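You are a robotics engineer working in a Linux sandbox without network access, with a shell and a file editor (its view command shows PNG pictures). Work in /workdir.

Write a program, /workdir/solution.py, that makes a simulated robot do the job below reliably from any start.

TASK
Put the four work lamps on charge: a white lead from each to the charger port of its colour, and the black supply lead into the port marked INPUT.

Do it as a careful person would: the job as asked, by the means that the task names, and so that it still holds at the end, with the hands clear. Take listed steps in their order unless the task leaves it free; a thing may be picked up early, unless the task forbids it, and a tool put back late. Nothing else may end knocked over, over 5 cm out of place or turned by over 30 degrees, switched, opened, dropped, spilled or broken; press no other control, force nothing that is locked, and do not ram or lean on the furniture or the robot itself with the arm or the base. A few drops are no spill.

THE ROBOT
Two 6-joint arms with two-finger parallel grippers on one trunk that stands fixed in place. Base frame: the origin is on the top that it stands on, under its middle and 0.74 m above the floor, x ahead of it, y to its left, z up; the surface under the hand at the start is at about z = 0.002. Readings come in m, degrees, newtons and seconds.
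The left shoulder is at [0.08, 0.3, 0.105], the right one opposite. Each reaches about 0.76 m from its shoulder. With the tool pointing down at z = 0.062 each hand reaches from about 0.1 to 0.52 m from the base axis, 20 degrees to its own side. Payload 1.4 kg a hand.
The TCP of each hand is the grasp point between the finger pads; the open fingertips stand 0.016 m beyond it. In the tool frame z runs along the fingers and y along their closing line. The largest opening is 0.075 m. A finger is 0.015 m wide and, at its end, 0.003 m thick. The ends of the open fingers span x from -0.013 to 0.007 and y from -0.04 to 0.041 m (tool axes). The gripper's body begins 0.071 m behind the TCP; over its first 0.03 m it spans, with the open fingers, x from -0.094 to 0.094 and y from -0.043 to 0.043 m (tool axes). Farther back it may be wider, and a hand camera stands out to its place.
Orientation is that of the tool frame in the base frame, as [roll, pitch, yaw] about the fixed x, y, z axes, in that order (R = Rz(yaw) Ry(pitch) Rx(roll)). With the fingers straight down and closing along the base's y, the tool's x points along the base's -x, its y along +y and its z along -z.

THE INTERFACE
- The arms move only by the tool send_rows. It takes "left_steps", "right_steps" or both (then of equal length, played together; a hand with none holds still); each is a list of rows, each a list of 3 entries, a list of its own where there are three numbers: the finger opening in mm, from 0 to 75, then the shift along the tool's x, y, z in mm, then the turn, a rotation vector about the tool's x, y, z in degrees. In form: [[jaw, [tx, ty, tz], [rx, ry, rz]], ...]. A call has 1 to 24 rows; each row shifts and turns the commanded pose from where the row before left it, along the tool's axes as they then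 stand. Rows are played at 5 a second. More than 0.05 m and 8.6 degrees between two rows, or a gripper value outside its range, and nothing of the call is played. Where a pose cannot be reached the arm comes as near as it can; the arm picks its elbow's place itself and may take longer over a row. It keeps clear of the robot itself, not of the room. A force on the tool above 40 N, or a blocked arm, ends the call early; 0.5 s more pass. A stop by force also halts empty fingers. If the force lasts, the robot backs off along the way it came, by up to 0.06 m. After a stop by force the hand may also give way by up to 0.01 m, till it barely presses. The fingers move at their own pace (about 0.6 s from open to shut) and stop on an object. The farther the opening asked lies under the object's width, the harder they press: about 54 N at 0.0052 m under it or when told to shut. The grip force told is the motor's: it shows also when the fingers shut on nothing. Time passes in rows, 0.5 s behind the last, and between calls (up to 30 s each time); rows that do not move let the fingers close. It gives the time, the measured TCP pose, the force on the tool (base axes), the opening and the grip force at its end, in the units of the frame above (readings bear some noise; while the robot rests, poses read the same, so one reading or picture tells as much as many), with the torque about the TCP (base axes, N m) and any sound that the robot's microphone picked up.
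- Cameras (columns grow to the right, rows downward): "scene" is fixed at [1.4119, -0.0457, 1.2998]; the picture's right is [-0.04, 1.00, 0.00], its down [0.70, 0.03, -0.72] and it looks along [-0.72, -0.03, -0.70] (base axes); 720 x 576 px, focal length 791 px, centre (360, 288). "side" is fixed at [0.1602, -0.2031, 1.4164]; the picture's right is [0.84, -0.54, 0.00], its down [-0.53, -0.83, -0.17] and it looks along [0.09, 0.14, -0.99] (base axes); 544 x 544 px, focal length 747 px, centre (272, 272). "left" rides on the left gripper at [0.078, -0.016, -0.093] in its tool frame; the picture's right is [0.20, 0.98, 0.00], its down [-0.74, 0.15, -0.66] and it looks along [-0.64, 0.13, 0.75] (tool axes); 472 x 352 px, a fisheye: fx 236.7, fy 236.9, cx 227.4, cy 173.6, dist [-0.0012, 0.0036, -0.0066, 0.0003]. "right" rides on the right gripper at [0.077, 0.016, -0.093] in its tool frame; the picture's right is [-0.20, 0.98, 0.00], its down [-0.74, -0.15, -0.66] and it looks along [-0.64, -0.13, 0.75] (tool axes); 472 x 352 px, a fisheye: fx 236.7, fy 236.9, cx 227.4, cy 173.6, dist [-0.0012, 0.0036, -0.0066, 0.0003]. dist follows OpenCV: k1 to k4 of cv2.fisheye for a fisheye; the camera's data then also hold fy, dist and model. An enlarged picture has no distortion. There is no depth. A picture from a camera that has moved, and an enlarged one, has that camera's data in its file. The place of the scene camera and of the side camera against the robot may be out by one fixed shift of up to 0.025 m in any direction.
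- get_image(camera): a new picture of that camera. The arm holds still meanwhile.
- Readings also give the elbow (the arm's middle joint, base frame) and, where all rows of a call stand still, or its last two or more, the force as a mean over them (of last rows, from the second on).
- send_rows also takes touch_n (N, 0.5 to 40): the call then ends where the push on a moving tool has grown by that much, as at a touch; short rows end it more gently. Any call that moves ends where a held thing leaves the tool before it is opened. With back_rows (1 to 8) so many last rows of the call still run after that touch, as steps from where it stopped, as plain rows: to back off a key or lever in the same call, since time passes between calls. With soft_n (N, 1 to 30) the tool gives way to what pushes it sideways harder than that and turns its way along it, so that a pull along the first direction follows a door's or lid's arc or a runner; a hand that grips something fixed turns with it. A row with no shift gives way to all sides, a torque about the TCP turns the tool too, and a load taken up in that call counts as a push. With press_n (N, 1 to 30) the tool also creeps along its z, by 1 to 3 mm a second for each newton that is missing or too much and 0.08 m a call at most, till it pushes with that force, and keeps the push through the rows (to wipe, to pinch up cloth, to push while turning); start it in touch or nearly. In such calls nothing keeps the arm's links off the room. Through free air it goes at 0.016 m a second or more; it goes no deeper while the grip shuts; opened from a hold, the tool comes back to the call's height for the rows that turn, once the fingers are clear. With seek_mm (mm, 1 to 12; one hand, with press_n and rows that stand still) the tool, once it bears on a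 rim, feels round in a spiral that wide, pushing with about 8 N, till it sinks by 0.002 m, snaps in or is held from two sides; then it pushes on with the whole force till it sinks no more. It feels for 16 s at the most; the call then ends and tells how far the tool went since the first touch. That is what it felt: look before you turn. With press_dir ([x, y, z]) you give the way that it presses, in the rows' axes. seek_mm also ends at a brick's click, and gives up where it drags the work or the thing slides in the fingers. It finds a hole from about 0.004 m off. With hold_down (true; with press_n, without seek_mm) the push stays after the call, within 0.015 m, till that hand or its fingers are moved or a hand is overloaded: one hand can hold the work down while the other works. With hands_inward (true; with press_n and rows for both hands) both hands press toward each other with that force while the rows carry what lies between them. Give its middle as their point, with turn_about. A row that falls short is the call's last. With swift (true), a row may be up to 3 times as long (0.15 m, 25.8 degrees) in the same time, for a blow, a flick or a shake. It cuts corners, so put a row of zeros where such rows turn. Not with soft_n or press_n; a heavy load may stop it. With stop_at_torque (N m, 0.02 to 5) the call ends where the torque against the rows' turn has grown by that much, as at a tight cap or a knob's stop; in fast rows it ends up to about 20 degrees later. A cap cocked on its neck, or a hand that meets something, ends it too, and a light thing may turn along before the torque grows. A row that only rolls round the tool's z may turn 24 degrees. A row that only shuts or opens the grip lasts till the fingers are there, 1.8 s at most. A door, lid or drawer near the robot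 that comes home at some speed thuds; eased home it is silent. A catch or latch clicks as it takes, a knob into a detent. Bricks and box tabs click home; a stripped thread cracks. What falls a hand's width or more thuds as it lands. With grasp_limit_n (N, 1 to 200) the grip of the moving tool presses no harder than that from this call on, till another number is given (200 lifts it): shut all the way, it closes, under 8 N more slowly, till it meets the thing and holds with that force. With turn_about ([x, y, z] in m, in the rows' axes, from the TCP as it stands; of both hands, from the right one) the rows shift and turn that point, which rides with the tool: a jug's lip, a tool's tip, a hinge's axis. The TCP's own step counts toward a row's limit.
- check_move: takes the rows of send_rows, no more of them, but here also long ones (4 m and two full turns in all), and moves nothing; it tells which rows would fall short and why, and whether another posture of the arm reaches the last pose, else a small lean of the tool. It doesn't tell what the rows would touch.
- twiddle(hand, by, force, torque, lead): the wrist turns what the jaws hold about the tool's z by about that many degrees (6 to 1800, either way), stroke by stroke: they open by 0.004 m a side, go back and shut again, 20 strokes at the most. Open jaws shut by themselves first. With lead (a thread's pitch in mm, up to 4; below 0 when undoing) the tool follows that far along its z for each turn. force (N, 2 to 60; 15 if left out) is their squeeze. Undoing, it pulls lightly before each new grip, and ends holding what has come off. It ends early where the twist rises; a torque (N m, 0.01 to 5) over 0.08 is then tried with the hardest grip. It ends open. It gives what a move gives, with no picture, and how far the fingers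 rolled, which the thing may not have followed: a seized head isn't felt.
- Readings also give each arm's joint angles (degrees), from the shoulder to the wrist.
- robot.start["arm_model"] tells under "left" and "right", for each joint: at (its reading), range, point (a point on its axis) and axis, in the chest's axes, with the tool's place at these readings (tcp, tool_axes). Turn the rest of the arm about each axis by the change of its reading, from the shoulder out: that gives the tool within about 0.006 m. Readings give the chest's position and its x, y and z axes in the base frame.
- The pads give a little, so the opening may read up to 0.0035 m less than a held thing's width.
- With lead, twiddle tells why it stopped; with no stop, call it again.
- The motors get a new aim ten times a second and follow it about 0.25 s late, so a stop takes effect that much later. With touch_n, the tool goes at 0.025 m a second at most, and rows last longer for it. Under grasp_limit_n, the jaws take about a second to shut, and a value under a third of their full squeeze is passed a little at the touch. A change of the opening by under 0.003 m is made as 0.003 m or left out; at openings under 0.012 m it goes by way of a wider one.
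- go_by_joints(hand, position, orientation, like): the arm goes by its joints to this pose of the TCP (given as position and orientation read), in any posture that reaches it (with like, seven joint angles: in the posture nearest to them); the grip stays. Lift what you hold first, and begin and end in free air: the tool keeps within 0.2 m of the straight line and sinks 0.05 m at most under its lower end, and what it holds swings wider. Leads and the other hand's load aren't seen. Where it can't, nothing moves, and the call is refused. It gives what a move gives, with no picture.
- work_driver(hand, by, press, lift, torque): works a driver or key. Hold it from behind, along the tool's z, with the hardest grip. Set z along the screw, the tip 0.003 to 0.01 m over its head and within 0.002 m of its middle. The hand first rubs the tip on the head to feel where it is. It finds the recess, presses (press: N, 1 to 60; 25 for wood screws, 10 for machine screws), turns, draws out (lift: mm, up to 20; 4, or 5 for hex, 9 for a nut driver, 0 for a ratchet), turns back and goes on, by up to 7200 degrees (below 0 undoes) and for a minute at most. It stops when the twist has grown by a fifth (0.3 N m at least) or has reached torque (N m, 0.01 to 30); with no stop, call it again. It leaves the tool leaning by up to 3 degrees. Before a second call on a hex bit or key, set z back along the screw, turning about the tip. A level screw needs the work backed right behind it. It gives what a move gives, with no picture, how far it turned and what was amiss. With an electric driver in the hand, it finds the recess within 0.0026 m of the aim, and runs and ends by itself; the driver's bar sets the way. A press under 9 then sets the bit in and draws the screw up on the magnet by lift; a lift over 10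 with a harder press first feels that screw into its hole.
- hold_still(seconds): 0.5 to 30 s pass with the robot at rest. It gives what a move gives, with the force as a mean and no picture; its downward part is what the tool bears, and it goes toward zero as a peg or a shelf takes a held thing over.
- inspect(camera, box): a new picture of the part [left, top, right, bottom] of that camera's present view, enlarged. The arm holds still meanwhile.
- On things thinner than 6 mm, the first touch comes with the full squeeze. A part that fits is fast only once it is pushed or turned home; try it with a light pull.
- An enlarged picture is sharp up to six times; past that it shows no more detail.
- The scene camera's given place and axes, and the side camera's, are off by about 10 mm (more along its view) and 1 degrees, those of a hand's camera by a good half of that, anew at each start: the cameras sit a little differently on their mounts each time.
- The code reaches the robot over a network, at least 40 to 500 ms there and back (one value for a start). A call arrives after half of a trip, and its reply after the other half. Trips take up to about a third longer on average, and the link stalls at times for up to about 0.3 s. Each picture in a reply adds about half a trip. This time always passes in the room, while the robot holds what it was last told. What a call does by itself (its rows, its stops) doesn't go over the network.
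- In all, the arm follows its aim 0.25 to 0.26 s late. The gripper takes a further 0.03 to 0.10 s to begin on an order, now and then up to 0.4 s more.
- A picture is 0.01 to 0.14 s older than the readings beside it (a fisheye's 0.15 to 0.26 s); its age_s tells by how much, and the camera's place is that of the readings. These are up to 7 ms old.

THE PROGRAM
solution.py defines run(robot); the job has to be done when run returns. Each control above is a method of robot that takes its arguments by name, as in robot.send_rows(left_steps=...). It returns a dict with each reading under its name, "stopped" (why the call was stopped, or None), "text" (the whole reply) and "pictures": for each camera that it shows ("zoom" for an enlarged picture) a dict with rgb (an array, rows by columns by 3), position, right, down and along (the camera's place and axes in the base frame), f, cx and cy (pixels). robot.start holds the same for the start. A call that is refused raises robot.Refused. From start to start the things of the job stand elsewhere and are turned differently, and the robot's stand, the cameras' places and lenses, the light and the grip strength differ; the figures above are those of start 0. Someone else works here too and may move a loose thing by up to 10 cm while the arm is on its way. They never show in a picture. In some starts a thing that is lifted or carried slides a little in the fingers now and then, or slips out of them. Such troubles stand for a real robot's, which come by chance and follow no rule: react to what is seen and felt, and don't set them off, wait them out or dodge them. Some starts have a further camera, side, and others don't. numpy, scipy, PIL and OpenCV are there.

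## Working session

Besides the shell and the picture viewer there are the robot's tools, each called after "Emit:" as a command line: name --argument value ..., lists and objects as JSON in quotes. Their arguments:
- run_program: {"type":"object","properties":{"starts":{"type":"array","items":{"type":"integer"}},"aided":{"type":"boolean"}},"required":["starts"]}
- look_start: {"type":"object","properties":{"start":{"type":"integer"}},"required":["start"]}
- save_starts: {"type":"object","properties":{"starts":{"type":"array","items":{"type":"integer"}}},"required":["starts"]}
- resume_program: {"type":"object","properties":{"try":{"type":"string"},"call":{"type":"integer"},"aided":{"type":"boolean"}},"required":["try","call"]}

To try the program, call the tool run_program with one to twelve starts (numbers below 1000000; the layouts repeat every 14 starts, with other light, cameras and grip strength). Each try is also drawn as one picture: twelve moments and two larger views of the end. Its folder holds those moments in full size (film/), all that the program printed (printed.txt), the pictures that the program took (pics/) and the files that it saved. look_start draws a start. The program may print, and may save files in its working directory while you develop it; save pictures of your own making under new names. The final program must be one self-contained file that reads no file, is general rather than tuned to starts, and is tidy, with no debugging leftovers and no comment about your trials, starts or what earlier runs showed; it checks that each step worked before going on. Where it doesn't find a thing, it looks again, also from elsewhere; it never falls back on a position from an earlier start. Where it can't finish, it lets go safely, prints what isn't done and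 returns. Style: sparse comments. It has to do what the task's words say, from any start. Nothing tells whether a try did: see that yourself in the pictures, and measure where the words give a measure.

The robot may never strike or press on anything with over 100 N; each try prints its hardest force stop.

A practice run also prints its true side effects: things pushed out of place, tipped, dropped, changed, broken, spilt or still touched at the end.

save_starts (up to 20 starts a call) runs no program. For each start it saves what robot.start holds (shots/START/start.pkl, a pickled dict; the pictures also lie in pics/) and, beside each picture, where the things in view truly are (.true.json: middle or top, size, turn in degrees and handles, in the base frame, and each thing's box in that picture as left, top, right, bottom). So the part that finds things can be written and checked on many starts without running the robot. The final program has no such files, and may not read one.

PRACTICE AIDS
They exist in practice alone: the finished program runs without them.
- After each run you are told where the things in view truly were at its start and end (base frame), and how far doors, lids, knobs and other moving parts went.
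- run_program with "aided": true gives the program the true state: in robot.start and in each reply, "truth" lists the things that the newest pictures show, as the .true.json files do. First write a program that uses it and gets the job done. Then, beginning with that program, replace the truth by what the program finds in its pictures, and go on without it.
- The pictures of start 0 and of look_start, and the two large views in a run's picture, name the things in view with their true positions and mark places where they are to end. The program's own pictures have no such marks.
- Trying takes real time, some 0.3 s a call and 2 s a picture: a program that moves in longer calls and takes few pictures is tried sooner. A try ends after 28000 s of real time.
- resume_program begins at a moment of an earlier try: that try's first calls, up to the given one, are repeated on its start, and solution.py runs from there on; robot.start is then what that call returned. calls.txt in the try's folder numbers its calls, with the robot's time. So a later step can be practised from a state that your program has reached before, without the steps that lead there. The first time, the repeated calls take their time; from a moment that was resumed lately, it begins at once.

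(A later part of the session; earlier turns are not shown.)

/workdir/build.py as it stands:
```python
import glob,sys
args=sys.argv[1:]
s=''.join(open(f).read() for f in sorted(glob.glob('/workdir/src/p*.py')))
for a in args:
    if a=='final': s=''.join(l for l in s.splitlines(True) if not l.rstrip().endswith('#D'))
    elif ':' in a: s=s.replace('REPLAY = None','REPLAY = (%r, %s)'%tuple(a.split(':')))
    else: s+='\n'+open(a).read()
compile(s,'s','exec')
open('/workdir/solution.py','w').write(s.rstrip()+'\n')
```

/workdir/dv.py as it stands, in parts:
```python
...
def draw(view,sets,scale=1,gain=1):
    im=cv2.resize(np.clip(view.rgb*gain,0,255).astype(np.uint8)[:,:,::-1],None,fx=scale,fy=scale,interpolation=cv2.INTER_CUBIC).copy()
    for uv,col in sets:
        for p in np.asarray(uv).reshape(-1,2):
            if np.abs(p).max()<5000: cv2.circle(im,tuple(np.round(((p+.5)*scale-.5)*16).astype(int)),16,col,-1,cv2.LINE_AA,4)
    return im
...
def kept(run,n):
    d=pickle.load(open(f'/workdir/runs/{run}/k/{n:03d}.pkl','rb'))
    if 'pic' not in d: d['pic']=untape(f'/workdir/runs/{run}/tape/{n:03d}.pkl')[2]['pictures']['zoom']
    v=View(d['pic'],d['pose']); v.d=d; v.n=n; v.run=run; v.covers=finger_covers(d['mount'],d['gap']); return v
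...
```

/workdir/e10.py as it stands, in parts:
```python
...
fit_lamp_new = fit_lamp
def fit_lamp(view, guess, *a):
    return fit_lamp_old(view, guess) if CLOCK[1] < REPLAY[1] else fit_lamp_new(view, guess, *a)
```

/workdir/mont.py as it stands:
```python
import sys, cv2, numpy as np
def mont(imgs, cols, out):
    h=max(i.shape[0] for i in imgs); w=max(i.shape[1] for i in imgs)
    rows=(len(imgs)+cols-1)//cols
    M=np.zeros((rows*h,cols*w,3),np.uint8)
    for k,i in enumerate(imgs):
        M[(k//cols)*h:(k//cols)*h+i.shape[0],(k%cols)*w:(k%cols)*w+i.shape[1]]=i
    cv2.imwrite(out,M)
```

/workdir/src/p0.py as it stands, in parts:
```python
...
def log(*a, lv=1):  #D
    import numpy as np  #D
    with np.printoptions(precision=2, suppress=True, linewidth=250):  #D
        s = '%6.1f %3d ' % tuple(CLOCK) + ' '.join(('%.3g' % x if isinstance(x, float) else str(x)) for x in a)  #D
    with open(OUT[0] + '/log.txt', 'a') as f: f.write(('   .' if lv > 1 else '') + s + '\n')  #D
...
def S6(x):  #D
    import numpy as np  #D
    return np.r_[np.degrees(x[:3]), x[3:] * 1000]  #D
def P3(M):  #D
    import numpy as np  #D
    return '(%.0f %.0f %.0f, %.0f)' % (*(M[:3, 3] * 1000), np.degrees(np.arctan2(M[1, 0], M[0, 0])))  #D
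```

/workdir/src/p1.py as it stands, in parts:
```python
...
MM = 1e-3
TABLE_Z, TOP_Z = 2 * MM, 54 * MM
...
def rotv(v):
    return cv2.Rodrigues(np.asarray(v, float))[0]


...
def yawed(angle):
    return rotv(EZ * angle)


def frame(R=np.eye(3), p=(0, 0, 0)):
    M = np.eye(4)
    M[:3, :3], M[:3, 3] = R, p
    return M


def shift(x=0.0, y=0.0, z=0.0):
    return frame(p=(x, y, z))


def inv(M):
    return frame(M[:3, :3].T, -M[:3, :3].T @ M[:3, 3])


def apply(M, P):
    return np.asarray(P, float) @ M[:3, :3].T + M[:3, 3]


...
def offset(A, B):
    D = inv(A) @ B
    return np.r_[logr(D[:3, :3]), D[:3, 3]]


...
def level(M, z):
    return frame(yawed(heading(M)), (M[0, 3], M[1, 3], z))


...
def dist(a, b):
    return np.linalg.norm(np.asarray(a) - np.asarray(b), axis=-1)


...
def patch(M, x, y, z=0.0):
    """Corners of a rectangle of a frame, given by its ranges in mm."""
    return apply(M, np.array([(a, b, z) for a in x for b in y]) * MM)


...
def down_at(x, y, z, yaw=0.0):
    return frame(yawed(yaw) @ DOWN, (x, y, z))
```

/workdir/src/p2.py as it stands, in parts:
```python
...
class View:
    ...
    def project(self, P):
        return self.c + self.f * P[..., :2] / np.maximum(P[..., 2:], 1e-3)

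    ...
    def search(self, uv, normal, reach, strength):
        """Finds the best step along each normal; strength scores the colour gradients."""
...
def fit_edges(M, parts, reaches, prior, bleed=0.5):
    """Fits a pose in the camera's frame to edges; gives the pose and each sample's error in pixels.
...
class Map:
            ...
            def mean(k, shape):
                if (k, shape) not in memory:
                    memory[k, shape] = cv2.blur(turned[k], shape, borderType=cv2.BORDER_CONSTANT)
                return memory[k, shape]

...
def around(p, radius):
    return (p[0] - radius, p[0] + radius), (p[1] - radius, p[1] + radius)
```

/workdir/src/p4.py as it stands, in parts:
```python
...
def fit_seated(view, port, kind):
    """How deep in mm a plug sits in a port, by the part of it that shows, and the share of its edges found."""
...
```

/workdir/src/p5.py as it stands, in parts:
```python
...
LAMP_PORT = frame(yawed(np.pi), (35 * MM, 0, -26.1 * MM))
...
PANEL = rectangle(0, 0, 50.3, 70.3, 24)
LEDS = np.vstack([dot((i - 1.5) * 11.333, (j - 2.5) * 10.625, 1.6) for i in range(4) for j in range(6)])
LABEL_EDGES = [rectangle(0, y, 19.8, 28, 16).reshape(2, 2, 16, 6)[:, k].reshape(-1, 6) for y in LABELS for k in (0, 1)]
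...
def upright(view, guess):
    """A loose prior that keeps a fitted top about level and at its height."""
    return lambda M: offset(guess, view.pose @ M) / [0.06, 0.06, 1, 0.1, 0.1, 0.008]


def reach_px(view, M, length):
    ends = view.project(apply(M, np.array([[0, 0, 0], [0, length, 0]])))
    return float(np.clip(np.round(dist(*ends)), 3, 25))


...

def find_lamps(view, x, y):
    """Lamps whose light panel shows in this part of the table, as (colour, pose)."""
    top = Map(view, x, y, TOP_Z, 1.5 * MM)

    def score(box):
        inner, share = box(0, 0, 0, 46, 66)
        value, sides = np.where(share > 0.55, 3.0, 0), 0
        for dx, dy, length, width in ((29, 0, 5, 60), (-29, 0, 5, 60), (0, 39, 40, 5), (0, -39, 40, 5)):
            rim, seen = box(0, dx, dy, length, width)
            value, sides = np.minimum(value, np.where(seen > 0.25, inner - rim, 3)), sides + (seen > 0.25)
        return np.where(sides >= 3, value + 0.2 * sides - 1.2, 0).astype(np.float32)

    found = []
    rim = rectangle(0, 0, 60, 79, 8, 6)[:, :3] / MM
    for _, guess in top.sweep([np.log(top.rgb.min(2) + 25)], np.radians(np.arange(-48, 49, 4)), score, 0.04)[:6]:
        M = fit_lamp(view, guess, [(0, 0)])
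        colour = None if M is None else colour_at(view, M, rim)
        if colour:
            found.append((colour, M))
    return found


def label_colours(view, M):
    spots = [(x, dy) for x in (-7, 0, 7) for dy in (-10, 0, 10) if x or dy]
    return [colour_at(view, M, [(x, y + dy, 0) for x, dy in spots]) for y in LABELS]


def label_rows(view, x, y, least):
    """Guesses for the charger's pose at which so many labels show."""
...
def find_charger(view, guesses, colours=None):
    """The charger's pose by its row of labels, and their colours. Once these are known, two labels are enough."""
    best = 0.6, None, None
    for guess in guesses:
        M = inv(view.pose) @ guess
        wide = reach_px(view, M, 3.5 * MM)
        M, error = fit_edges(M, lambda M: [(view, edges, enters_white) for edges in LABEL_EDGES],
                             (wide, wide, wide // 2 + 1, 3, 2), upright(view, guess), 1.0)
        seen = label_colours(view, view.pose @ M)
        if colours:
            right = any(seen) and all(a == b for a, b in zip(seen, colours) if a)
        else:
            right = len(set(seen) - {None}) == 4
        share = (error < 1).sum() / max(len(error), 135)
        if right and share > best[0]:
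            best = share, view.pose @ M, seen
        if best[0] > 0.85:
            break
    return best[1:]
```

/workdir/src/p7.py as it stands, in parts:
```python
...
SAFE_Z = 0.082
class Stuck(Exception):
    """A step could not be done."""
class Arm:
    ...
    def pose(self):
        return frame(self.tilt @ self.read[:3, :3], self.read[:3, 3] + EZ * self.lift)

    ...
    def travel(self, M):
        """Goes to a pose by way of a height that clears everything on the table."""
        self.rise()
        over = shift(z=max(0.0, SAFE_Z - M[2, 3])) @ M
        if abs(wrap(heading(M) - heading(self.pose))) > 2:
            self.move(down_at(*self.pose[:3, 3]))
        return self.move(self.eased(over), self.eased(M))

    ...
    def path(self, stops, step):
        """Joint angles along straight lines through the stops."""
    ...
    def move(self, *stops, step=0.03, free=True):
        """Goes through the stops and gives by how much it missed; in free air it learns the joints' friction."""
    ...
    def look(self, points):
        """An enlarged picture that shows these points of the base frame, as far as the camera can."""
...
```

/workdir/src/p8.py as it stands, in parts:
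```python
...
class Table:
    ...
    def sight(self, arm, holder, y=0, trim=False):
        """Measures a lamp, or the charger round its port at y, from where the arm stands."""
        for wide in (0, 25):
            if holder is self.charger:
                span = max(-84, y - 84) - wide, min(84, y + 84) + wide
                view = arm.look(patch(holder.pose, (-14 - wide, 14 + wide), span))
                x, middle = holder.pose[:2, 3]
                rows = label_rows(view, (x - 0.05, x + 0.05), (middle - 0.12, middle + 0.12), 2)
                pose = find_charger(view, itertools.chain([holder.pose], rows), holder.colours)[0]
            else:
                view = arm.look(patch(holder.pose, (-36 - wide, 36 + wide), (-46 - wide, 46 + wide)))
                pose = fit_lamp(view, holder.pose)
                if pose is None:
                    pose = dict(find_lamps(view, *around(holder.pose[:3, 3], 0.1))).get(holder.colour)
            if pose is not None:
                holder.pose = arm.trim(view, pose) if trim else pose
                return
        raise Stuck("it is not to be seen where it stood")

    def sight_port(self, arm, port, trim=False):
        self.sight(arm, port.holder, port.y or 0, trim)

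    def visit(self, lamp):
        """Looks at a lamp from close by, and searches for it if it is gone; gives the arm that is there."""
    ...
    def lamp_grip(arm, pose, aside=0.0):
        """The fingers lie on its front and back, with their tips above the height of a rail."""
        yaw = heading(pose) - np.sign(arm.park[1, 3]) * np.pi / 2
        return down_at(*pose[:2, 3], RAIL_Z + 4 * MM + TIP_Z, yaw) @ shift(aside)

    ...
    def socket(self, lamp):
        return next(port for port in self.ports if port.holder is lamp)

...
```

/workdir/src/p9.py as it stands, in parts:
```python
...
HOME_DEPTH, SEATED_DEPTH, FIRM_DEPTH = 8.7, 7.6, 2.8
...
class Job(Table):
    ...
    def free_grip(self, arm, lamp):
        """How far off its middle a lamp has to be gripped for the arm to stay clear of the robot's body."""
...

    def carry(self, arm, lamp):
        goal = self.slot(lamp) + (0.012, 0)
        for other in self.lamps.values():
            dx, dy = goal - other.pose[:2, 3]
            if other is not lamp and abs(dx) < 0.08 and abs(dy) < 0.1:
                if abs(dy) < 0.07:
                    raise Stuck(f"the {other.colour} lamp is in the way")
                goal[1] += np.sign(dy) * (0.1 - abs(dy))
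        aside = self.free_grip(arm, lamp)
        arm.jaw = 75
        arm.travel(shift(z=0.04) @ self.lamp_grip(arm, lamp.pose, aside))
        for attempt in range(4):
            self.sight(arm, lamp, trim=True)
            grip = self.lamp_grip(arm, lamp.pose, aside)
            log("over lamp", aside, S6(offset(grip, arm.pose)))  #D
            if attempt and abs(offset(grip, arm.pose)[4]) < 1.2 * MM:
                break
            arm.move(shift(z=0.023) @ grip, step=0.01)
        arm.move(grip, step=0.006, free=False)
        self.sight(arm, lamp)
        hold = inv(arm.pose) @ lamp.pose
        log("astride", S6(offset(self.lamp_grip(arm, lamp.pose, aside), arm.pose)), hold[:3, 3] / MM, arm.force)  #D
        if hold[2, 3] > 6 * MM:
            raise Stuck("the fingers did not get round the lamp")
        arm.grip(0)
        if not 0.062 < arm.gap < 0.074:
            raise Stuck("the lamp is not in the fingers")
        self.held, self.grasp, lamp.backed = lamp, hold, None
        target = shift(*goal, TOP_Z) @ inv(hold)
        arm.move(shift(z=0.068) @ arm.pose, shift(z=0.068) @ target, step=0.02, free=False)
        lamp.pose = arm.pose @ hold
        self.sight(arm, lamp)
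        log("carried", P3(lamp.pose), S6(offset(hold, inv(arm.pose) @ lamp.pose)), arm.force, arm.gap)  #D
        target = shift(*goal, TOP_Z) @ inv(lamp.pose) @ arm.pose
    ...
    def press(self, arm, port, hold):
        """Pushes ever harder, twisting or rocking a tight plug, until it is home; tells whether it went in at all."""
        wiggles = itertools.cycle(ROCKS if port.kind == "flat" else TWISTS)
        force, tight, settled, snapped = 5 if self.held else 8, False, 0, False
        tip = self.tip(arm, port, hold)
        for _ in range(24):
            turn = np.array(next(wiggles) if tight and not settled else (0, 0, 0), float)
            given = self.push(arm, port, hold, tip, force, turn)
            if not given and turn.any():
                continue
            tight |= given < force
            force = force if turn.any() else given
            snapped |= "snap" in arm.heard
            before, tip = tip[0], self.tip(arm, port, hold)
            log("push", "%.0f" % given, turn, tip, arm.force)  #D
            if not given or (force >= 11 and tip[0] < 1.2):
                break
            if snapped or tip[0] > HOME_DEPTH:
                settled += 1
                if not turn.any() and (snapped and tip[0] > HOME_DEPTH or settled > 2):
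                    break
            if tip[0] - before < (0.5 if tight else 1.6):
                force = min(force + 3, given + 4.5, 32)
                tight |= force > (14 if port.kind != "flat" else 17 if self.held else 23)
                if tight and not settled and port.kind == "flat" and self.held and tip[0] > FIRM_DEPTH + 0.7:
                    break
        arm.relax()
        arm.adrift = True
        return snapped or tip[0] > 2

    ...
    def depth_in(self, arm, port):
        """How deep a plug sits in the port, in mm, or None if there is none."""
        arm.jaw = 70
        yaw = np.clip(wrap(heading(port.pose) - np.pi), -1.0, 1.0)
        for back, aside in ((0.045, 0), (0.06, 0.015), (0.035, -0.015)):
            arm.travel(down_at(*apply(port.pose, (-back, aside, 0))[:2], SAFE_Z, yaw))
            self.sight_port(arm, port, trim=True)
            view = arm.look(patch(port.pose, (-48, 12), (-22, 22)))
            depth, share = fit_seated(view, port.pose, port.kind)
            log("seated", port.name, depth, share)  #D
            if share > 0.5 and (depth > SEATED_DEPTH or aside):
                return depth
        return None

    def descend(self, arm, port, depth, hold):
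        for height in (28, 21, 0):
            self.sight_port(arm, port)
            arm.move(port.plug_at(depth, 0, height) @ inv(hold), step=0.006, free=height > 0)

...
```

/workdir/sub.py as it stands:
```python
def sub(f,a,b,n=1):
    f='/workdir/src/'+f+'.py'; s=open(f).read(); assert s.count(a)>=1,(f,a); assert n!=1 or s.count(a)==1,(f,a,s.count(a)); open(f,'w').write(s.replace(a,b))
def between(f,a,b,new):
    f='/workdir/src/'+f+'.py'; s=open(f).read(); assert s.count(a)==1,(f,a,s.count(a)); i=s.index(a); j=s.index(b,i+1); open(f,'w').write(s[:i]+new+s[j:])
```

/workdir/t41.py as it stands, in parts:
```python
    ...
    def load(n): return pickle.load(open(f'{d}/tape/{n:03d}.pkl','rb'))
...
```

View /workdir/v/a.png

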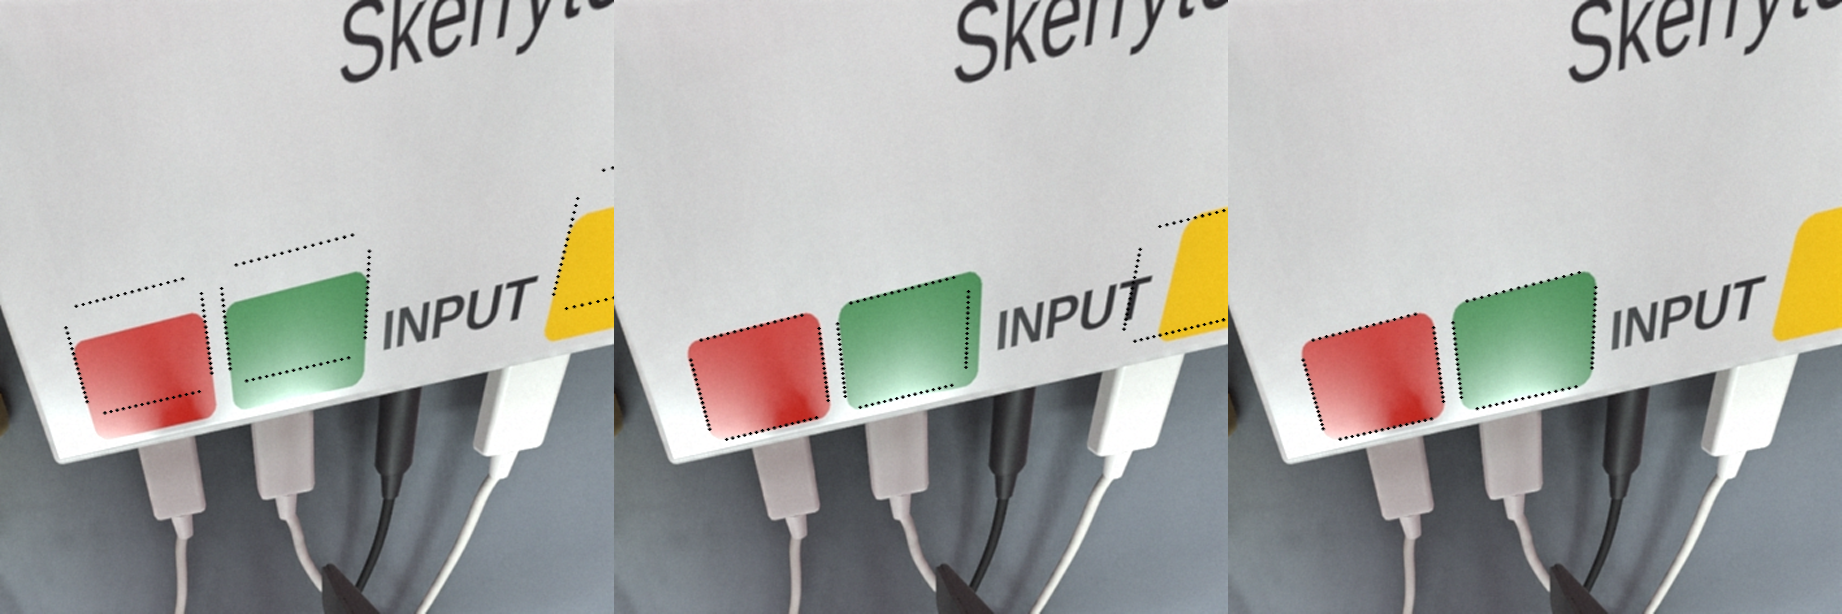

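```bash
cd /workdir && cat > t57.py <<'E'
# reference set: charger sightings with their best fit
from dv import *
import re
cols=['red','green','yellow','blue']
ref=[]
rng=np.random.default_rng(0)
for run in sorted(glob.glob('runs/02[456]_start*')+glob.glob('runs/030_start*')):
    run=run[5:]; L=open('runs/%s/log.txt'%run).read()
    c=re.search(r'charger \((\S+) (\S+) (\S+), (\S+)\)',L); y0=float(c[2])/1000
    for f in sorted(glob.glob('runs/%s/k/*.pkl'%run)):
        d=pickle.load(open(f,'rb')); n=int(os.path.basename(f)[:-4])
        if not d['who'].endswith('sight'): continue
        tip='tip' in d['who']
        if tip and rng.random()>0.12: continue
        y=(d['pose']@inv(d['mount']))[1,3]
        if abs(y-y0)>0.09 or 'visit' in d['who'] or 'carry' in d['who']: continue
        v=kept(run,n); best=(0,None)
        for g in itertools.chain(label_rows(v,(0.16,0.26),(y0-.04,y0+.04),2),(shift(0.207+dx,y0+dy,TOP_Z) for dx in (0,-.005,.005) for dy in (0,-.005,.005,-.01,.01))):
            M=inv(v.pose)@g; wide=reach_px(v,M,3.5*MM)
            M,e=fit_edges(M,lambda M:[(v,edges,enters_white) for edges in LABEL_EDGES],(wide,wide,wide,wide//2+1,3,2),upright(v,g),1.0)
            seen=label_colours(v,v.pose@M); share=(e<1).sum()/max(len(e),135)
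            if any(seen) and all(a==b for a,b in zip(seen,cols) if a) and share>best[0]: best=share,v.pose@M
            if best[0]>0.9: break
        ref.append((run,n,best[0],best[1],d['who']))
    print(run,len(ref),flush=True)
pickle.dump(ref,open('ref_charger.pkl','wb'))
s=np.array([r[2] for r in ref]); print(np.percentile(s,[0,1,2,5,10,25,50]))
for r in sorted(ref,key=lambda r:r[2])[:20]: print(r[0],r[1],round(r[2],2),None if r[3] is None else S6(offset(np.eye(4),r[3])),r[4])
E
time python t57.py
```

```text
024_start38 32
025_start28 62
025_start29 87
025_start32 111
025_start34 139
025_start36 166
025_start39 187
025_start40 217
025_start41 241
026_start32 291
026_start40 320
026_start45 358
026_start54 383
030_start17 426
[0.57 0.69 0.84 0.89 0.92 0.96 1.  ]
030_start17 901 0.57 [   6.74    0.99   -4.03  205.07 -104.12   49.58] depth_in/sight_port/sight
030_start17 886 0.59 [   7.27   -0.09   -4.05  205.09 -104.4    48.83] depth_in/sight_port/sight
030_start17 891 0.59 [   7.03   -0.04   -4.07  205.01 -104.29   49.04] depth_in/sight_port/sight
030_start17 896 0.6 [   7.08   -0.36   -4.06  205.29 -104.28   49.15] depth_in/sight_port/sight
025_start36 620 0.66 [  -0.09    2.37   -1.98  190.65 -135.66   57.35] press/tip/sight
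025_start29 585 0.76 [  -1.12    0.45   -1.22  199.89 -124.74   59.68] serve/insert/sight
030_start17 885 0.83 [   7.78    0.05   -3.92  205.2  -104.45   48.28] depth_in/sight_port/sight
030_start17 895 0.84 [   7.73   -0.     -3.9   205.42 -104.31   48.39] depth_in/sight_port/sight
030_start17 900 0.84 [   7.76    0.02   -3.87  205.25 -104.15   48.57] depth_in/sight_port/sight
026_start54 505 0.84 [   0.11   -0.75    0.07  211.33 -119.48   54.46] check/depth_in/sight
030_start17 880 0.85 [   7.69    0.04   -3.94  205.41 -104.46   48.2 ] depth_in/sight_port/sight
030_start17 875 0.86 [   7.69   -0.02   -3.89  204.96 -104.05   47.86] depth_in/sight_port/sight
030_start17 876 0.86 [   7.8    -0.12   -3.88  204.97 -103.96   48.06] depth_in/sight_port/sight
030_start17 890 0.87 [   7.68    0.03   -3.93  205.16 -104.34   48.2 ] depth_in/sight_port/sight
025_start39 592 0.88 [  -0.35   -0.62   -2.97  206.57 -117.52   54.32] check/depth_in/sight
026_start32 454 0.88 [   0.14    0.15   -2.74  210.22 -210.93   55.23] check/depth_in/sight
026_start32 697 0.88 [  -0.06    0.06   -2.53  209.13 -211.12   53.13] push_from_behind/descend/sight
030_start17 881 0.88 [   7.8    -0.03   -3.92  205.42 -104.4    48.36] depth_in/sight_port/sight
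025_start29 494 0.88 [   0.07   -0.05   -0.28  205.81 -109.47   54.59] check/depth_in/sight
025_start32 412 0.88 [   0.1    -0.01   -2.88  210.57 -211.02   54.79] check/depth_in/sight
real	2m40.946s
user	2m32.621s
sys	0m0.651s
```

```bash
cd /workdir && cat > t58.py <<'E'
from dv import *
import time
cols=['red','green','yellow','blue']
ref=[r for r in pickle.load(open('ref_charger.pkl','rb')) if r[2]>0.8]
part=int(sys.argv[1]); ref=ref[part::2]
rng=np.random.default_rng(part); bad=fail=tot=0; t0=time.time()
for run,n,share,T,who in ref:
    v=kept(run,n); tool=v.pose@inv(v.d['mount'])
    yy=np.clip((inv(T)@tool)[1,3],-.064,.064); P=shift(0.0134,yy,-0.026)
    for k in range(2):
        # the arm's own error: turn about the tool, and a stale place of the charger
        E=tool@frame(rotv(rng.normal(0,0.02,3)*[1,1,0]),(0,0,rng.normal(0,0.002)))@inv(tool)
        true_pose=v.pose; v.pose=E@v.pose
        g=shift(*rng.normal(0,0.005,2))@level(T,TOP_Z)
        x,middle=g[:2,3]
        M=find_charger(v,itertools.chain([g],label_rows(v,(x-.05,x+.05),(middle-.12,middle+.12),2)),cols)[0]
        v.pose=true_pose; tot+=1
        if M is None: fail+=1; print('fail',run,n,share); continue
        o=S6(offset(T@P,inv(E)@M@P))
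        if np.abs(o[:3]).max()>1.3 or np.abs(o[3:]).max()>0.9: bad+=1; print('bad',run,n,round(share,2),o)
print(tot,'bad',bad,'fail',fail,(time.time()-t0)/tot)
E
python t58.py 0 > o0 & python t58.py 1 > o1; wait; tail -n 12 o0 o1
```

```text
==> o0 <==
fail 025_start41 681 1.0
fail 026_start32 584 0.967741935483871
bad 026_start40 114 0.98 [-2.28  1.25 -1.33  1.52 -3.1  -4.54]
fail 026_start40 247 1.0
bad 026_start45 217 0.99 [-1.54  0.71 -0.65  0.16 -0.97 -1.32]
bad 030_start17 660 0.97 [-6.76 -1.79 -0.62  1.15 -3.17 -1.61]
fail 030_start17 876 0.86328125
fail 030_start17 876 0.86328125
fail 030_start17 881 0.8828125
fail 030_start17 890 0.8695652173913043
fail 030_start17 900 0.8398058252427184
420 bad 11 fail 19 0.2729522347450256

==> o1 <==
fail 026_start32 464 0.9805194805194806
bad 026_start32 464 0.98 [-4.89 -1.09 -0.48  0.76 -2.41 -1.66]
bad 026_start32 572 0.9 [-2.11  0.69 -0.18 -0.17 -1.02 -0.82]
bad 026_start32 669 0.93 [-3.96 -1.79 -0.98  1.42 -2.12 -1.97]
fail 026_start32 759 0.9233870967741935
fail 026_start45 754 1.0
fail 026_start54 468 0.8961038961038961
fail 030_start17 880 0.8461538461538461
fail 030_start17 885 0.8300970873786407
fail 030_start17 885 0.8300970873786407
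fail 030_start17 917 0.9615384615384616
420 bad 9 fail 12 0.2588891687847319
```

```bash
cd /workdir && python - <<'E'
from sub import *
between('p5','def fit_lamp(view, guess','def find_lamps(','''def beside(guess):
    """The guess itself, and the same a little to each side."""
    return [guess @ shift(x * MM, y * MM) for x, y in ((0, 0), (0, 4), (0, -4), (4, 0), (-4, 0))]


def fit_lamp(view, guesses):
    """A lamp's pose by its light panel, or None."""
    M, prior, share = inv(view.pose) @ guesses[0], upright(view, guesses[0]), 0.0
    wide, panel = reach_px(view, M, 6 * MM), [(view, PANEL, leaves_white)]
    for guess in guesses:
        fit, error = fit_edges(inv(view.pose) @ guess, lambda M: panel, (wide, wide, wide // 2 + 1, 3), prior)
        if len(error) >= 55 and (error < 1.3).mean() > share:
            M, share = fit, (error < 1.3).mean()
        if share > 0.88:
            break
    if share < 0.7:
        return None
    parts = panel + [(view, LEDS, leaves_yellow)] * (wide >= 9)
    M, error = fit_edges(M, lambda M: parts, (3, 2, 2), prior)
    M = view.pose @ M
    return M if (error < 1).mean() > 0.5 and abs(M[2, 3] - guesses[0][2, 3]) < 0.02 and M[2, 2] > 0.985 else None


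''')
sub('p5','M = fit_lamp(view, guess, [(0, 0)])\n','M = fit_lamp(view, beside(guess))\n')
sub('p8','fit_lamp(view, holder.pose)','fit_lamp(view, beside(holder.pose))')
sub('p5','''    best = 0.6, None, None
    for guess in guesses:
''','''    best = 0.6, None, None
    for guess in itertools.chain.from_iterable(map(beside, guesses)):
''')
sub('p5',"(wide, wide, wide // 2 + 1, 3, 2), upright(view, guess), 1.0)","(wide, wide, wide, wide // 2 + 1, 3, 2), upright(view, guess), 1.0)")
sub('p5',"if best[0] > 0.85:","if best[0] > 0.88:")
E
python t58.py 0 > o0 & python t58.py 1 > o1; wait; tail -n 12 o0 o1
```

```text
==> o0 <==
fail 030_start17 876 0.86328125
fail 030_start17 881 0.8828125
420 bad 0 fail 2 0.4089536366008577

==> o1 <==
bad 025_start36 242 0.97 [-0.61 -0.08 -0.05  0.21 -1.51 -1.85]
420 bad 1 fail 0 0.46092479456038704
```

```bash
cd /workdir && cat > t59.py <<'E'
from dv import *
import re,time
part=int(sys.argv[1]); rng=np.random.default_rng(part); bad=fail=tot=0; t0=time.time()
for run in sorted(glob.glob('runs/02[56]_start*')+glob.glob('runs/030_start*'))[part::2]:
    run=run[5:]; L=open('runs/%s/log.txt'%run).read()
    y0=float(re.search(r'charger \((\S+) (\S+) (\S+), (\S+)\)',L)[2])/1000
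    for f in sorted(glob.glob('runs/%s/k/*.pkl'%run)):
        d=pickle.load(open(f,'rb')); n=int(os.path.basename(f)[:-4])
        if not d['who'].endswith('sight'): continue
        if rng.random()>(0.15 if 'tip' in d['who'] else 0.5): continue
        tool=d['pose']@inv(d['mount'])
        if abs(tool[1,3]-y0)<0.1: continue
        v=kept(run,n); P=LAMP_PORT
        found=sorted(find_lamps(v,*around(tool[:3,3]-(0.03,0,0),0.09)),key=lambda c:dist(c[1][:2,3],tool[:2,3]))
        if not found: print('noref',run,n,d['who']); continue
        colour,T=found[0]
        for k in range(2):
            E=tool@frame(rotv(rng.normal(0,0.02,3)*[1,1,0]),(0,0,rng.normal(0,0.002)))@inv(tool)
            true_pose=v.pose; v.pose=E@v.pose
            g=shift(*rng.normal(0,0.005,2))@level(T,TOP_Z)@frame(yawed(rng.normal(0,0.04)))
            M=fit_lamp(v,beside(g))
            if M is None: M=dict(find_lamps(v,*around(g[:3,3],0.1))).get(colour)
            v.pose=true_pose; tot+=1
            if M is None: fail+=1; print('fail',run,n,d['who']); continue
            o=S6(offset(T@P,inv(E)@M@P))
            if np.abs(o[:3]).max()>1.3 or np.abs(o[3:]).max()>0.9: bad+=1; print('bad',run,n,o,d['who'])
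print(tot,'bad',bad,'fail',fail,(time.time()-t0)/tot)
E
python t59.py 0 > o0 & python t59.py 1 > o1; wait; tail -n 22 o0 o1
```

```text
==> o0 <==
noref 025_start28 84 settle/carry/sight
noref 025_start32 112 settle/carry/sight
noref 025_start32 114 settle/carry/sight
noref 025_start32 119 settle/carry/sight
bad 025_start32 554 [  0.28  -0.02   0.03   0.01 -10.54  -0.09] line_up/tip/sight
bad 025_start40 55 [ 0.54 -3.24  0.08  1.42  0.26 -1.25] settle/visit/sight
noref 025_start40 539 press/tip/sight
noref 026_start32 116 settle/carry/sight
noref 026_start32 120 settle/carry/sight
fail 026_start45 55 settle/visit/sight
noref 030_start17 692 fetch/carry/sight
noref 030_start17 727 settle/carry/sight
noref 030_start17 736 settle/carry/sight
noref 030_start17 738 settle/carry/sight
noref 030_start17 753 settle/carry/sight
432 bad 2 fail 1 0.24717709918816885

==> o1 <==
noref 025_start34 86 settle/carry/sight
bad 025_start34 166 [-5.65 -1.86  0.54  1.08 -2.59  1.18] serve/insert/sight
fail 025_start34 179 line_up/tip/sight
noref 025_start39 84 settle/carry/sight
noref 025_start41 84 settle/carry/sight
fail 025_start41 188 line_up/tip/sight
noref 026_start40 450 press/tip/sight
noref 026_start40 462 settle/visit/sight
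noref 026_start40 478 settle/carry/sight
noref 026_start40 698 settle/visit/sight
noref 026_start40 718 settle/carry/sight
noref 026_start40 793 settle/visit/sight
fail 026_start40 808 settle/carry/sight
noref 026_start40 810 settle/carry/sight
noref 026_start40 812 settle/carry/sight
noref 026_start40 819 settle/carry/sight
noref 026_start54 431 press/tip/sight
bad 026_start54 632 [ 0.14  0.1   0.01 -0.04 10.68  0.05] check/depth_in/sight
350 bad 2 fail 3 0.30821357454572407
```

```bash
cd /workdir && cat > t60.py <<'E'
from dv import *
ims=[]
for run,n in (('025_start32',554),('026_start54',632),('025_start34',166),('025_start34',179),('025_start41',188),('026_start45',55)):
    v=kept(run,n); tool=v.pose@inv(v.d['mount'])
    colour,T=sorted(find_lamps(v,*around(tool[:3,3]-(0.03,0,0),0.09)),key=lambda c:dist(c[1][:2,3],tool[:2,3]))[0]
    print(run,n,S6(offset(np.eye(4),T)))
    for dy in (-10.6,0,10.6):
        g=T@shift(y=dy*MM); M=inv(v.pose)@g; wide=reach_px(v,M,6*MM)
        fit,e=fit_edges(M,lambda M:[(v,PANEL,leaves_white)],(wide,wide,wide//2+1,3),upright(v,g))
        print('   ',dy,wide,S6(offset(T,v.pose@fit)),len(e),(e<1.3).mean())
    ims.append(draw(v,[(v.project(apply(inv(v.pose)@T,np.vstack([PANEL,LEDS])[:,:3])),(0,0,255))],1))
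mont(ims,3,'v/a.png')
E
python t60.py
```

```text
025_start32 554 [ -0.1    0.32   0.67 186.26 -11.13  53.92]
    -10.6 18.0 [ -0.03   5.07  -0.02   0.65 -10.97   0.64] 96 0.5208333333333334
    0 17.0 [ 0.07  0.24 -0.02  0.04 -0.01 -0.13] 96 1.0
    10.6 16.0 [-1.12  4.43  0.12  0.48  9.86 -0.3 ] 96 0.7395833333333334
026_start54 632 [  0.27  -0.23   6.05 187.76 204.23  54.11]
    -10.6 18.0 [-0.09  0.23 -0.01  0.01 -9.91 -0.4 ] 72 0.7222222222222222
    0 18.0 [ 0.03  0.17  0.    0.03 -0.   -0.11] 96 1.0
    10.6 17.0 [-10.73   3.     1.67  -0.46   8.98  -4.04] 96 0.6145833333333334
025_start34 166 [  -0.09   -0.4    -0.21  184.83 -259.28   53.23]
    -10.6 14.0 [ -3.89   0.25   1.23   0.43 -10.06   1.27] 96 0.6666666666666666
    0 14.0 [-0.06 -0.05  0.03  0.01  0.01  0.01] 96 1.0
    10.6 14.0 [ 0.25  0.36 -0.05 -0.    5.74 -0.24] 96 0.8229166666666666
025_start34 179 [   0.12    0.17   -0.29  185.1  -258.82   54.21]
    -10.6 14.0 [ 9.32  2.22 -1.71 -0.4  -9.66 -3.04] 96 0.6145833333333334
    0 15.0 [-0.08  0.21  0.02  0.04  0.02 -0.11] 96 1.0
    10.6 15.0 [ 0.17  0.08 -0.06  0.02  4.91 -0.16] 96 0.7395833333333334
025_start41 188 [   0.1     0.16   -0.35  187.4  -268.7    53.84]
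    -10.6 14.0 [ 8.59  1.68 -1.46 -0.4  -9.59 -3.22] 96 0.6354166666666666
    0 15.0 [ 0.08  0.23 -0.    0.05 -0.06 -0.15] 96 1.0
    10.6 15.0 [ 2.12 -1.77 -0.43 -0.29  4.97 -1.03] 96 0.7395833333333334
026_start45 55 [   0.5    -1.55   -4.31  192.13 -268.6    51.71]
    -10.6 24.0 [12.42  0.5  -0.19  0.02 -9.53 -5.03] 96 0.6041666666666666
    0 24.0 [ 0.09  0.26  0.01  0.08 -0.04 -0.39] 96 1.0
    10.6 24.0 [ 0.11 -0.87 -0.02  0.08  5.58 -1.09] 96 0.8020833333333334
```

View /workdir/v/a.png

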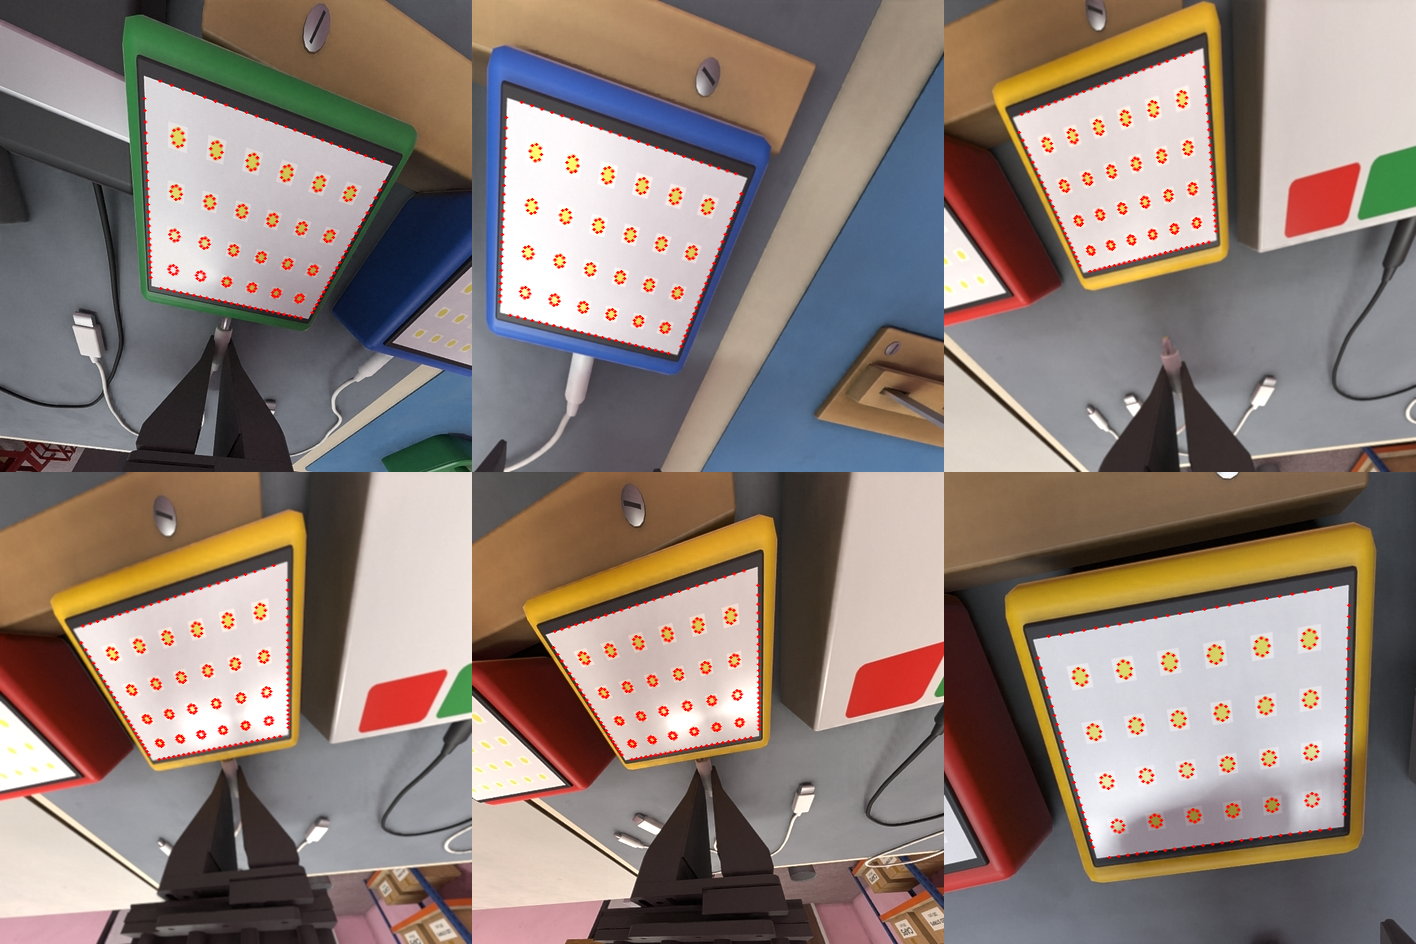

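```bash
cd /workdir && cat > t61.py <<'E'
from dv import *
import re,time
part=int(sys.argv[1]); rng=np.random.default_rng(part); out=[]
for run in sorted(glob.glob('runs/02[56]_start*')+glob.glob('runs/030_start*'))[part::2]:
    run=run[5:]; L=open('runs/%s/log.txt'%run).read()
    y0=float(re.search(r'charger \((\S+) (\S+) (\S+), (\S+)\)',L)[2])/1000
    for f in sorted(glob.glob('runs/%s/k/*.pkl'%run)):
        d=pickle.load(open(f,'rb')); n=int(os.path.basename(f)[:-4])
        tool=d['pose']@inv(d['mount'])
        if 'find_the_lamps' in d['who']: area=((tool[0,3]-.1,tool[0,3]+.18),(tool[1,3]-.17,tool[1,3]+.17))
        elif d['who'].endswith('sight') and abs(tool[1,3]-y0)>0.1 and ('carry' in d['who'] or rng.random()<0.3): area=around(tool[:3,3]-(0.03,0,0),0.07)
        else: continue
        v=kept(run,n)
        found=find_lamps(v,*area)
        if 'carry' in d['who']:
            gs=[level(tool,z)@frame(yawed(-np.pi/2*s))@shift(y=a) for z in (TOP_Z,tool[2,3]) for s in (1,-1) for a in (0,.013,-.013)]
            found=[('?',M) for M in (fit_lamp(v,beside(g)) for g in gs) if M is not None]
        res=[]
        for colour,T in found:
            M=inv(v.pose)@T; wide=reach_px(v,M,6*MM)
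            fit,e=fit_edges(M,lambda M:[(v,PANEL,leaves_white)],(wide,wide,wide//2+1,3),upright(v,T))
            fit,e2=fit_edges(fit,lambda M:[(v,PANEL,leaves_white)]+[(v,LEDS,leaves_yellow)]*(wide>=9),(3,2,2),upright(v,T))
            res.append(((e<1.3).mean(),(e2<1).mean(),len(e),run,n,colour,P3(T),d['who']))
        if 'carry' in d['who']:
            if not res: print('none',run,n)
            res=sorted(res)[-1:]
        out+=res
print(len(out))
for r in sorted(out)[:12]: print('%.2f %.2f'%r[:2],*r[2:])
for r in sorted(out,key=lambda r:r[1])[:5]: print('  %.2f %.2f'%r[:2],*r[2:])
E
python t61.py 0 > o0 & python t61.py 1 > o1; wait; cat o0 o1
```

```text
none 030_start17 727
none 030_start17 728
none 030_start17 740
none 030_start17 741
242
0.97 0.51 77 025_start36 23 blue (201 185 51, 2) survey/find_the_lamps/overview
0.97 0.99 80 025_start36 18 red (195 -387 57, 1) survey/find_the_lamps/overview
0.98 0.99 93 025_start40 16 red (199 -389 55, 1) survey/find_the_lamps/overview
0.99 0.75 67 025_start40 23 green (206 95 53, -5) survey/find_the_lamps/overview
0.99 0.98 90 025_start36 295 red (184 -392 54, 0) line_up/tip/sight
0.99 0.99 91 025_start40 513 blue (190 206 54, 0) line_up/tip/sight
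0.99 0.99 93 025_start28 612 blue (188 207 54, 0) line_up/tip/sight
1.00 0.68 64 026_start45 23 green (202 100 53, 2) survey/find_the_lamps/overview
1.00 0.81 55 025_start32 23 green (206 -9 52, -1) survey/find_the_lamps/overview
1.00 0.82 60 025_start28 25 green (198 94 54, -8) survey/find_the_lamps/overview
1.00 0.82 67 030_start17 23 green (202 101 52, 2) survey/find_the_lamps/overview
1.00 0.88 96 030_start17 366 yellow (183 -268 54, -4) tip/sight_port/sight
  0.97 0.51 77 025_start36 23 blue (201 185 51, 2) survey/find_the_lamps/overview
  1.00 0.68 64 026_start45 23 green (202 100 53, 2) survey/find_the_lamps/overview
  0.99 0.75 67 025_start40 23 green (206 95 53, -5) survey/find_the_lamps/overview
  1.00 0.81 55 025_start32 23 green (206 -9 52, -1) survey/find_the_lamps/overview
  1.00 0.82 60 025_start28 25 green (198 94 54, -8) survey/find_the_lamps/overview
none 026_start40 712
250
0.97 0.75 70 025_start39 23 green (211 101 54, 9) survey/find_the_lamps/overview
0.98 0.52 66 026_start54 23 green (207 95 52, -6) survey/find_the_lamps/overview
0.98 0.76 66 026_start40 23 green (206 95 53, -5) survey/find_the_lamps/overview
0.99 0.70 69 025_start34 25 green (196 101 52, -14) survey/find_the_lamps/overview
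0.99 0.99 81 026_start40 466 red (186 -388 54, -0) visit/find_the_lamps/overview
0.99 0.99 82 026_start40 702 red (185 -387 54, 0) visit/find_the_lamps/overview
0.99 1.00 88 025_start39 16 red (180 -373 54, -3) survey/find_the_lamps/overview
0.99 1.00 92 026_start54 16 red (199 -389 54, 1) survey/find_the_lamps/overview
0.99 0.97 95 025_start34 404 green (188 98 54, 0) line_up/tip/sight
1.00 0.79 68 025_start41 23 green (191 102 52, 0) survey/find_the_lamps/overview
1.00 0.81 64 026_start40 803 green (195 94 53, 6) visit/find_the_lamps/overview
1.00 0.91 96 025_start34 20 red (213 -374 54, 1) survey/find_the_lamps/overview
  0.98 0.52 66 026_start54 23 green (207 95 52, -6) survey/find_the_lamps/overview
  0.99 0.70 69 025_start34 25 green (196 101 52, -14) survey/find_the_lamps/overview
  0.97 0.75 70 025_start39 23 green (211 101 54, 9) survey/find_the_lamps/overview
  0.98 0.76 66 026_start40 23 green (206 95 53, -5) survey/find_the_lamps/overview
  1.00 0.79 68 025_start41 23 green (191 102 52, 0) survey/find_the_lamps/overview
```

```bash
cd /workdir && python - <<'E'
from sub import *
sub('p5','''        if share > 0.88:
            break
    if share < 0.7:''','''        if share > 0.95:
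            break
    if share < 0.86:''')
between('p9','''        aside = self.free_grip(arm, lamp)
''','''        arm.grip(0)
        if not 0.062''','''        self.straddle(arm, lamp)
        hold = inv(arm.pose) @ lamp.pose
''')
sub('p9','''    def carry(self, arm, lamp):
''','''    def straddle(self, arm, lamp):
        """Lowers the open fingers round a lamp; they have little play, so it goes by stages."""
        aside = self.free_grip(arm, lamp)
        arm.jaw = 75
        arm.travel(shift(z=0.04) @ self.lamp_grip(arm, lamp.pose, aside))
        for attempt in range(12):
            self.sight(arm, lamp, trim=attempt < 2)
            grip = self.lamp_grip(arm, lamp.pose, aside)
            miss, height = np.abs(offset(grip, arm.pose)[4:]) / MM
            log("over lamp", aside, S6(offset(grip, arm.pose)), arm.force)  #D
            if height < 4:
                return
            goal = 0 if height < 12 else 9 if height < 22 and miss < 1 else 19
            arm.move(shift(z=goal * MM) @ grip, step=0.006, free=goal > 9)
        raise Stuck("the fingers did not get round the lamp")

    def carry(self, arm, lamp):
''')
between('p9','''        for back, aside in ((0.045, 0)''','''    def descend(''','''        seen = False
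        for back, aside in ((0.045, 0), (0.06, 0.015), (0.035, -0.015)):
            arm.travel(down_at(*apply(port.pose, (-back, aside, 0))[:2], SAFE_Z, yaw))
            with contextlib.suppress(Stuck):
                self.sight_port(arm, port, trim=True)
                view, seen = arm.look(patch(port.pose, (-48, 12), (-22, 22))), True
                depth, share = fit_seated(view, port.pose, port.kind)
                log("seated", port.name, depth, share)  #D
                if share > 0.5 and (depth > SEATED_DEPTH or aside):
                    return depth
        if not seen:
            raise Stuck("a port cannot be made out")
        return None

''')
sub('p9','''        for _ in range(24):
            turn =''','''        for _ in range(24):
            if self.held and arm.gap < 0.004:
                break
            turn =''')
E
python t59.py 0 > o0 & python t59.py 1 > o1; wait; grep -v noref o0 o1
cat > e11.py <<'E'
DONE = set()
def once(key):
    if key in DONE: return False
    DONE.add(key); log('INJECT', key); return True
def drop(arm, loud):
    arm.grip(30); arm.grip(0)
    if loud: arm.adrift = True; raise Stuck('injected drop')
old_insert, old_line_up, old_fetch = Job.insert, Job.line_up, Job.fetch
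def count(self): return sum(bool(p.plug) for p in self.ports)
def insert(self, arm, port, hold):
    if count(self) == 4 and once('dropped on the way'):
        arm.travel(down_at(*(arm.pose[:2, 3] + port.pose[:2, 3] + (0.05, 0)) / 2, SAFE_Z)); drop(arm, True)
    if count(self) == 6 and once('dropped over the port'):
        arm.travel(down_at(*(port.pose[:2, 3] + (0.05, 0)), SAFE_Z)); drop(arm, True)
    return old_insert(self, arm, port, hold)
def line_up(self, arm, port, hold, bias):
    hold = old_line_up(self, arm, port, hold, bias)
    if count(self) == 8 and once('dropped silently at the hole'): drop(arm, False)
    return hold
def fetch(self, arm, plug):
    lamp = self.lamps['blue']
    if plug.kind == 'round' and arm.side == 'left' and self.socket(self.lamps['green']).plug and not self.socket(lamp).plug and once('lamp moved'):
        pose, backed, slot = lamp.pose, lamp.backed, self.slot
        self.visit(lamp)
        self.slot = lambda l: slot(l) + (0.015, 0.075)
        try: self.carry(arm, lamp)
        finally: self.slot = slot; lamp.pose, lamp.backed = pose, backed
    if count(self) == 3 and once('plug believed elsewhere'):
        plug.pose = shift(0.06, -0.06) @ plug.pose
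    return old_fetch(self, arm, plug)
Job.insert, Job.line_up, Job.fetch = insert, line_up, fetch
E
python build.py e11.py
```

```text
o0:fail 025_start32 218 press/tip/sight
o0:fail 026_start45 55 settle/visit/sight
o0:432 bad 0 fail 2 0.20767781911072908
o1:fail 025_start34 179 line_up/tip/sight
o1:fail 025_start39 162 line_up/tip/sight
o1:fail 025_start41 188 line_up/tip/sight
o1:fail 026_start40 808 settle/carry/sight
o1:350 bad 0 fail 4 0.2955475950241089
```

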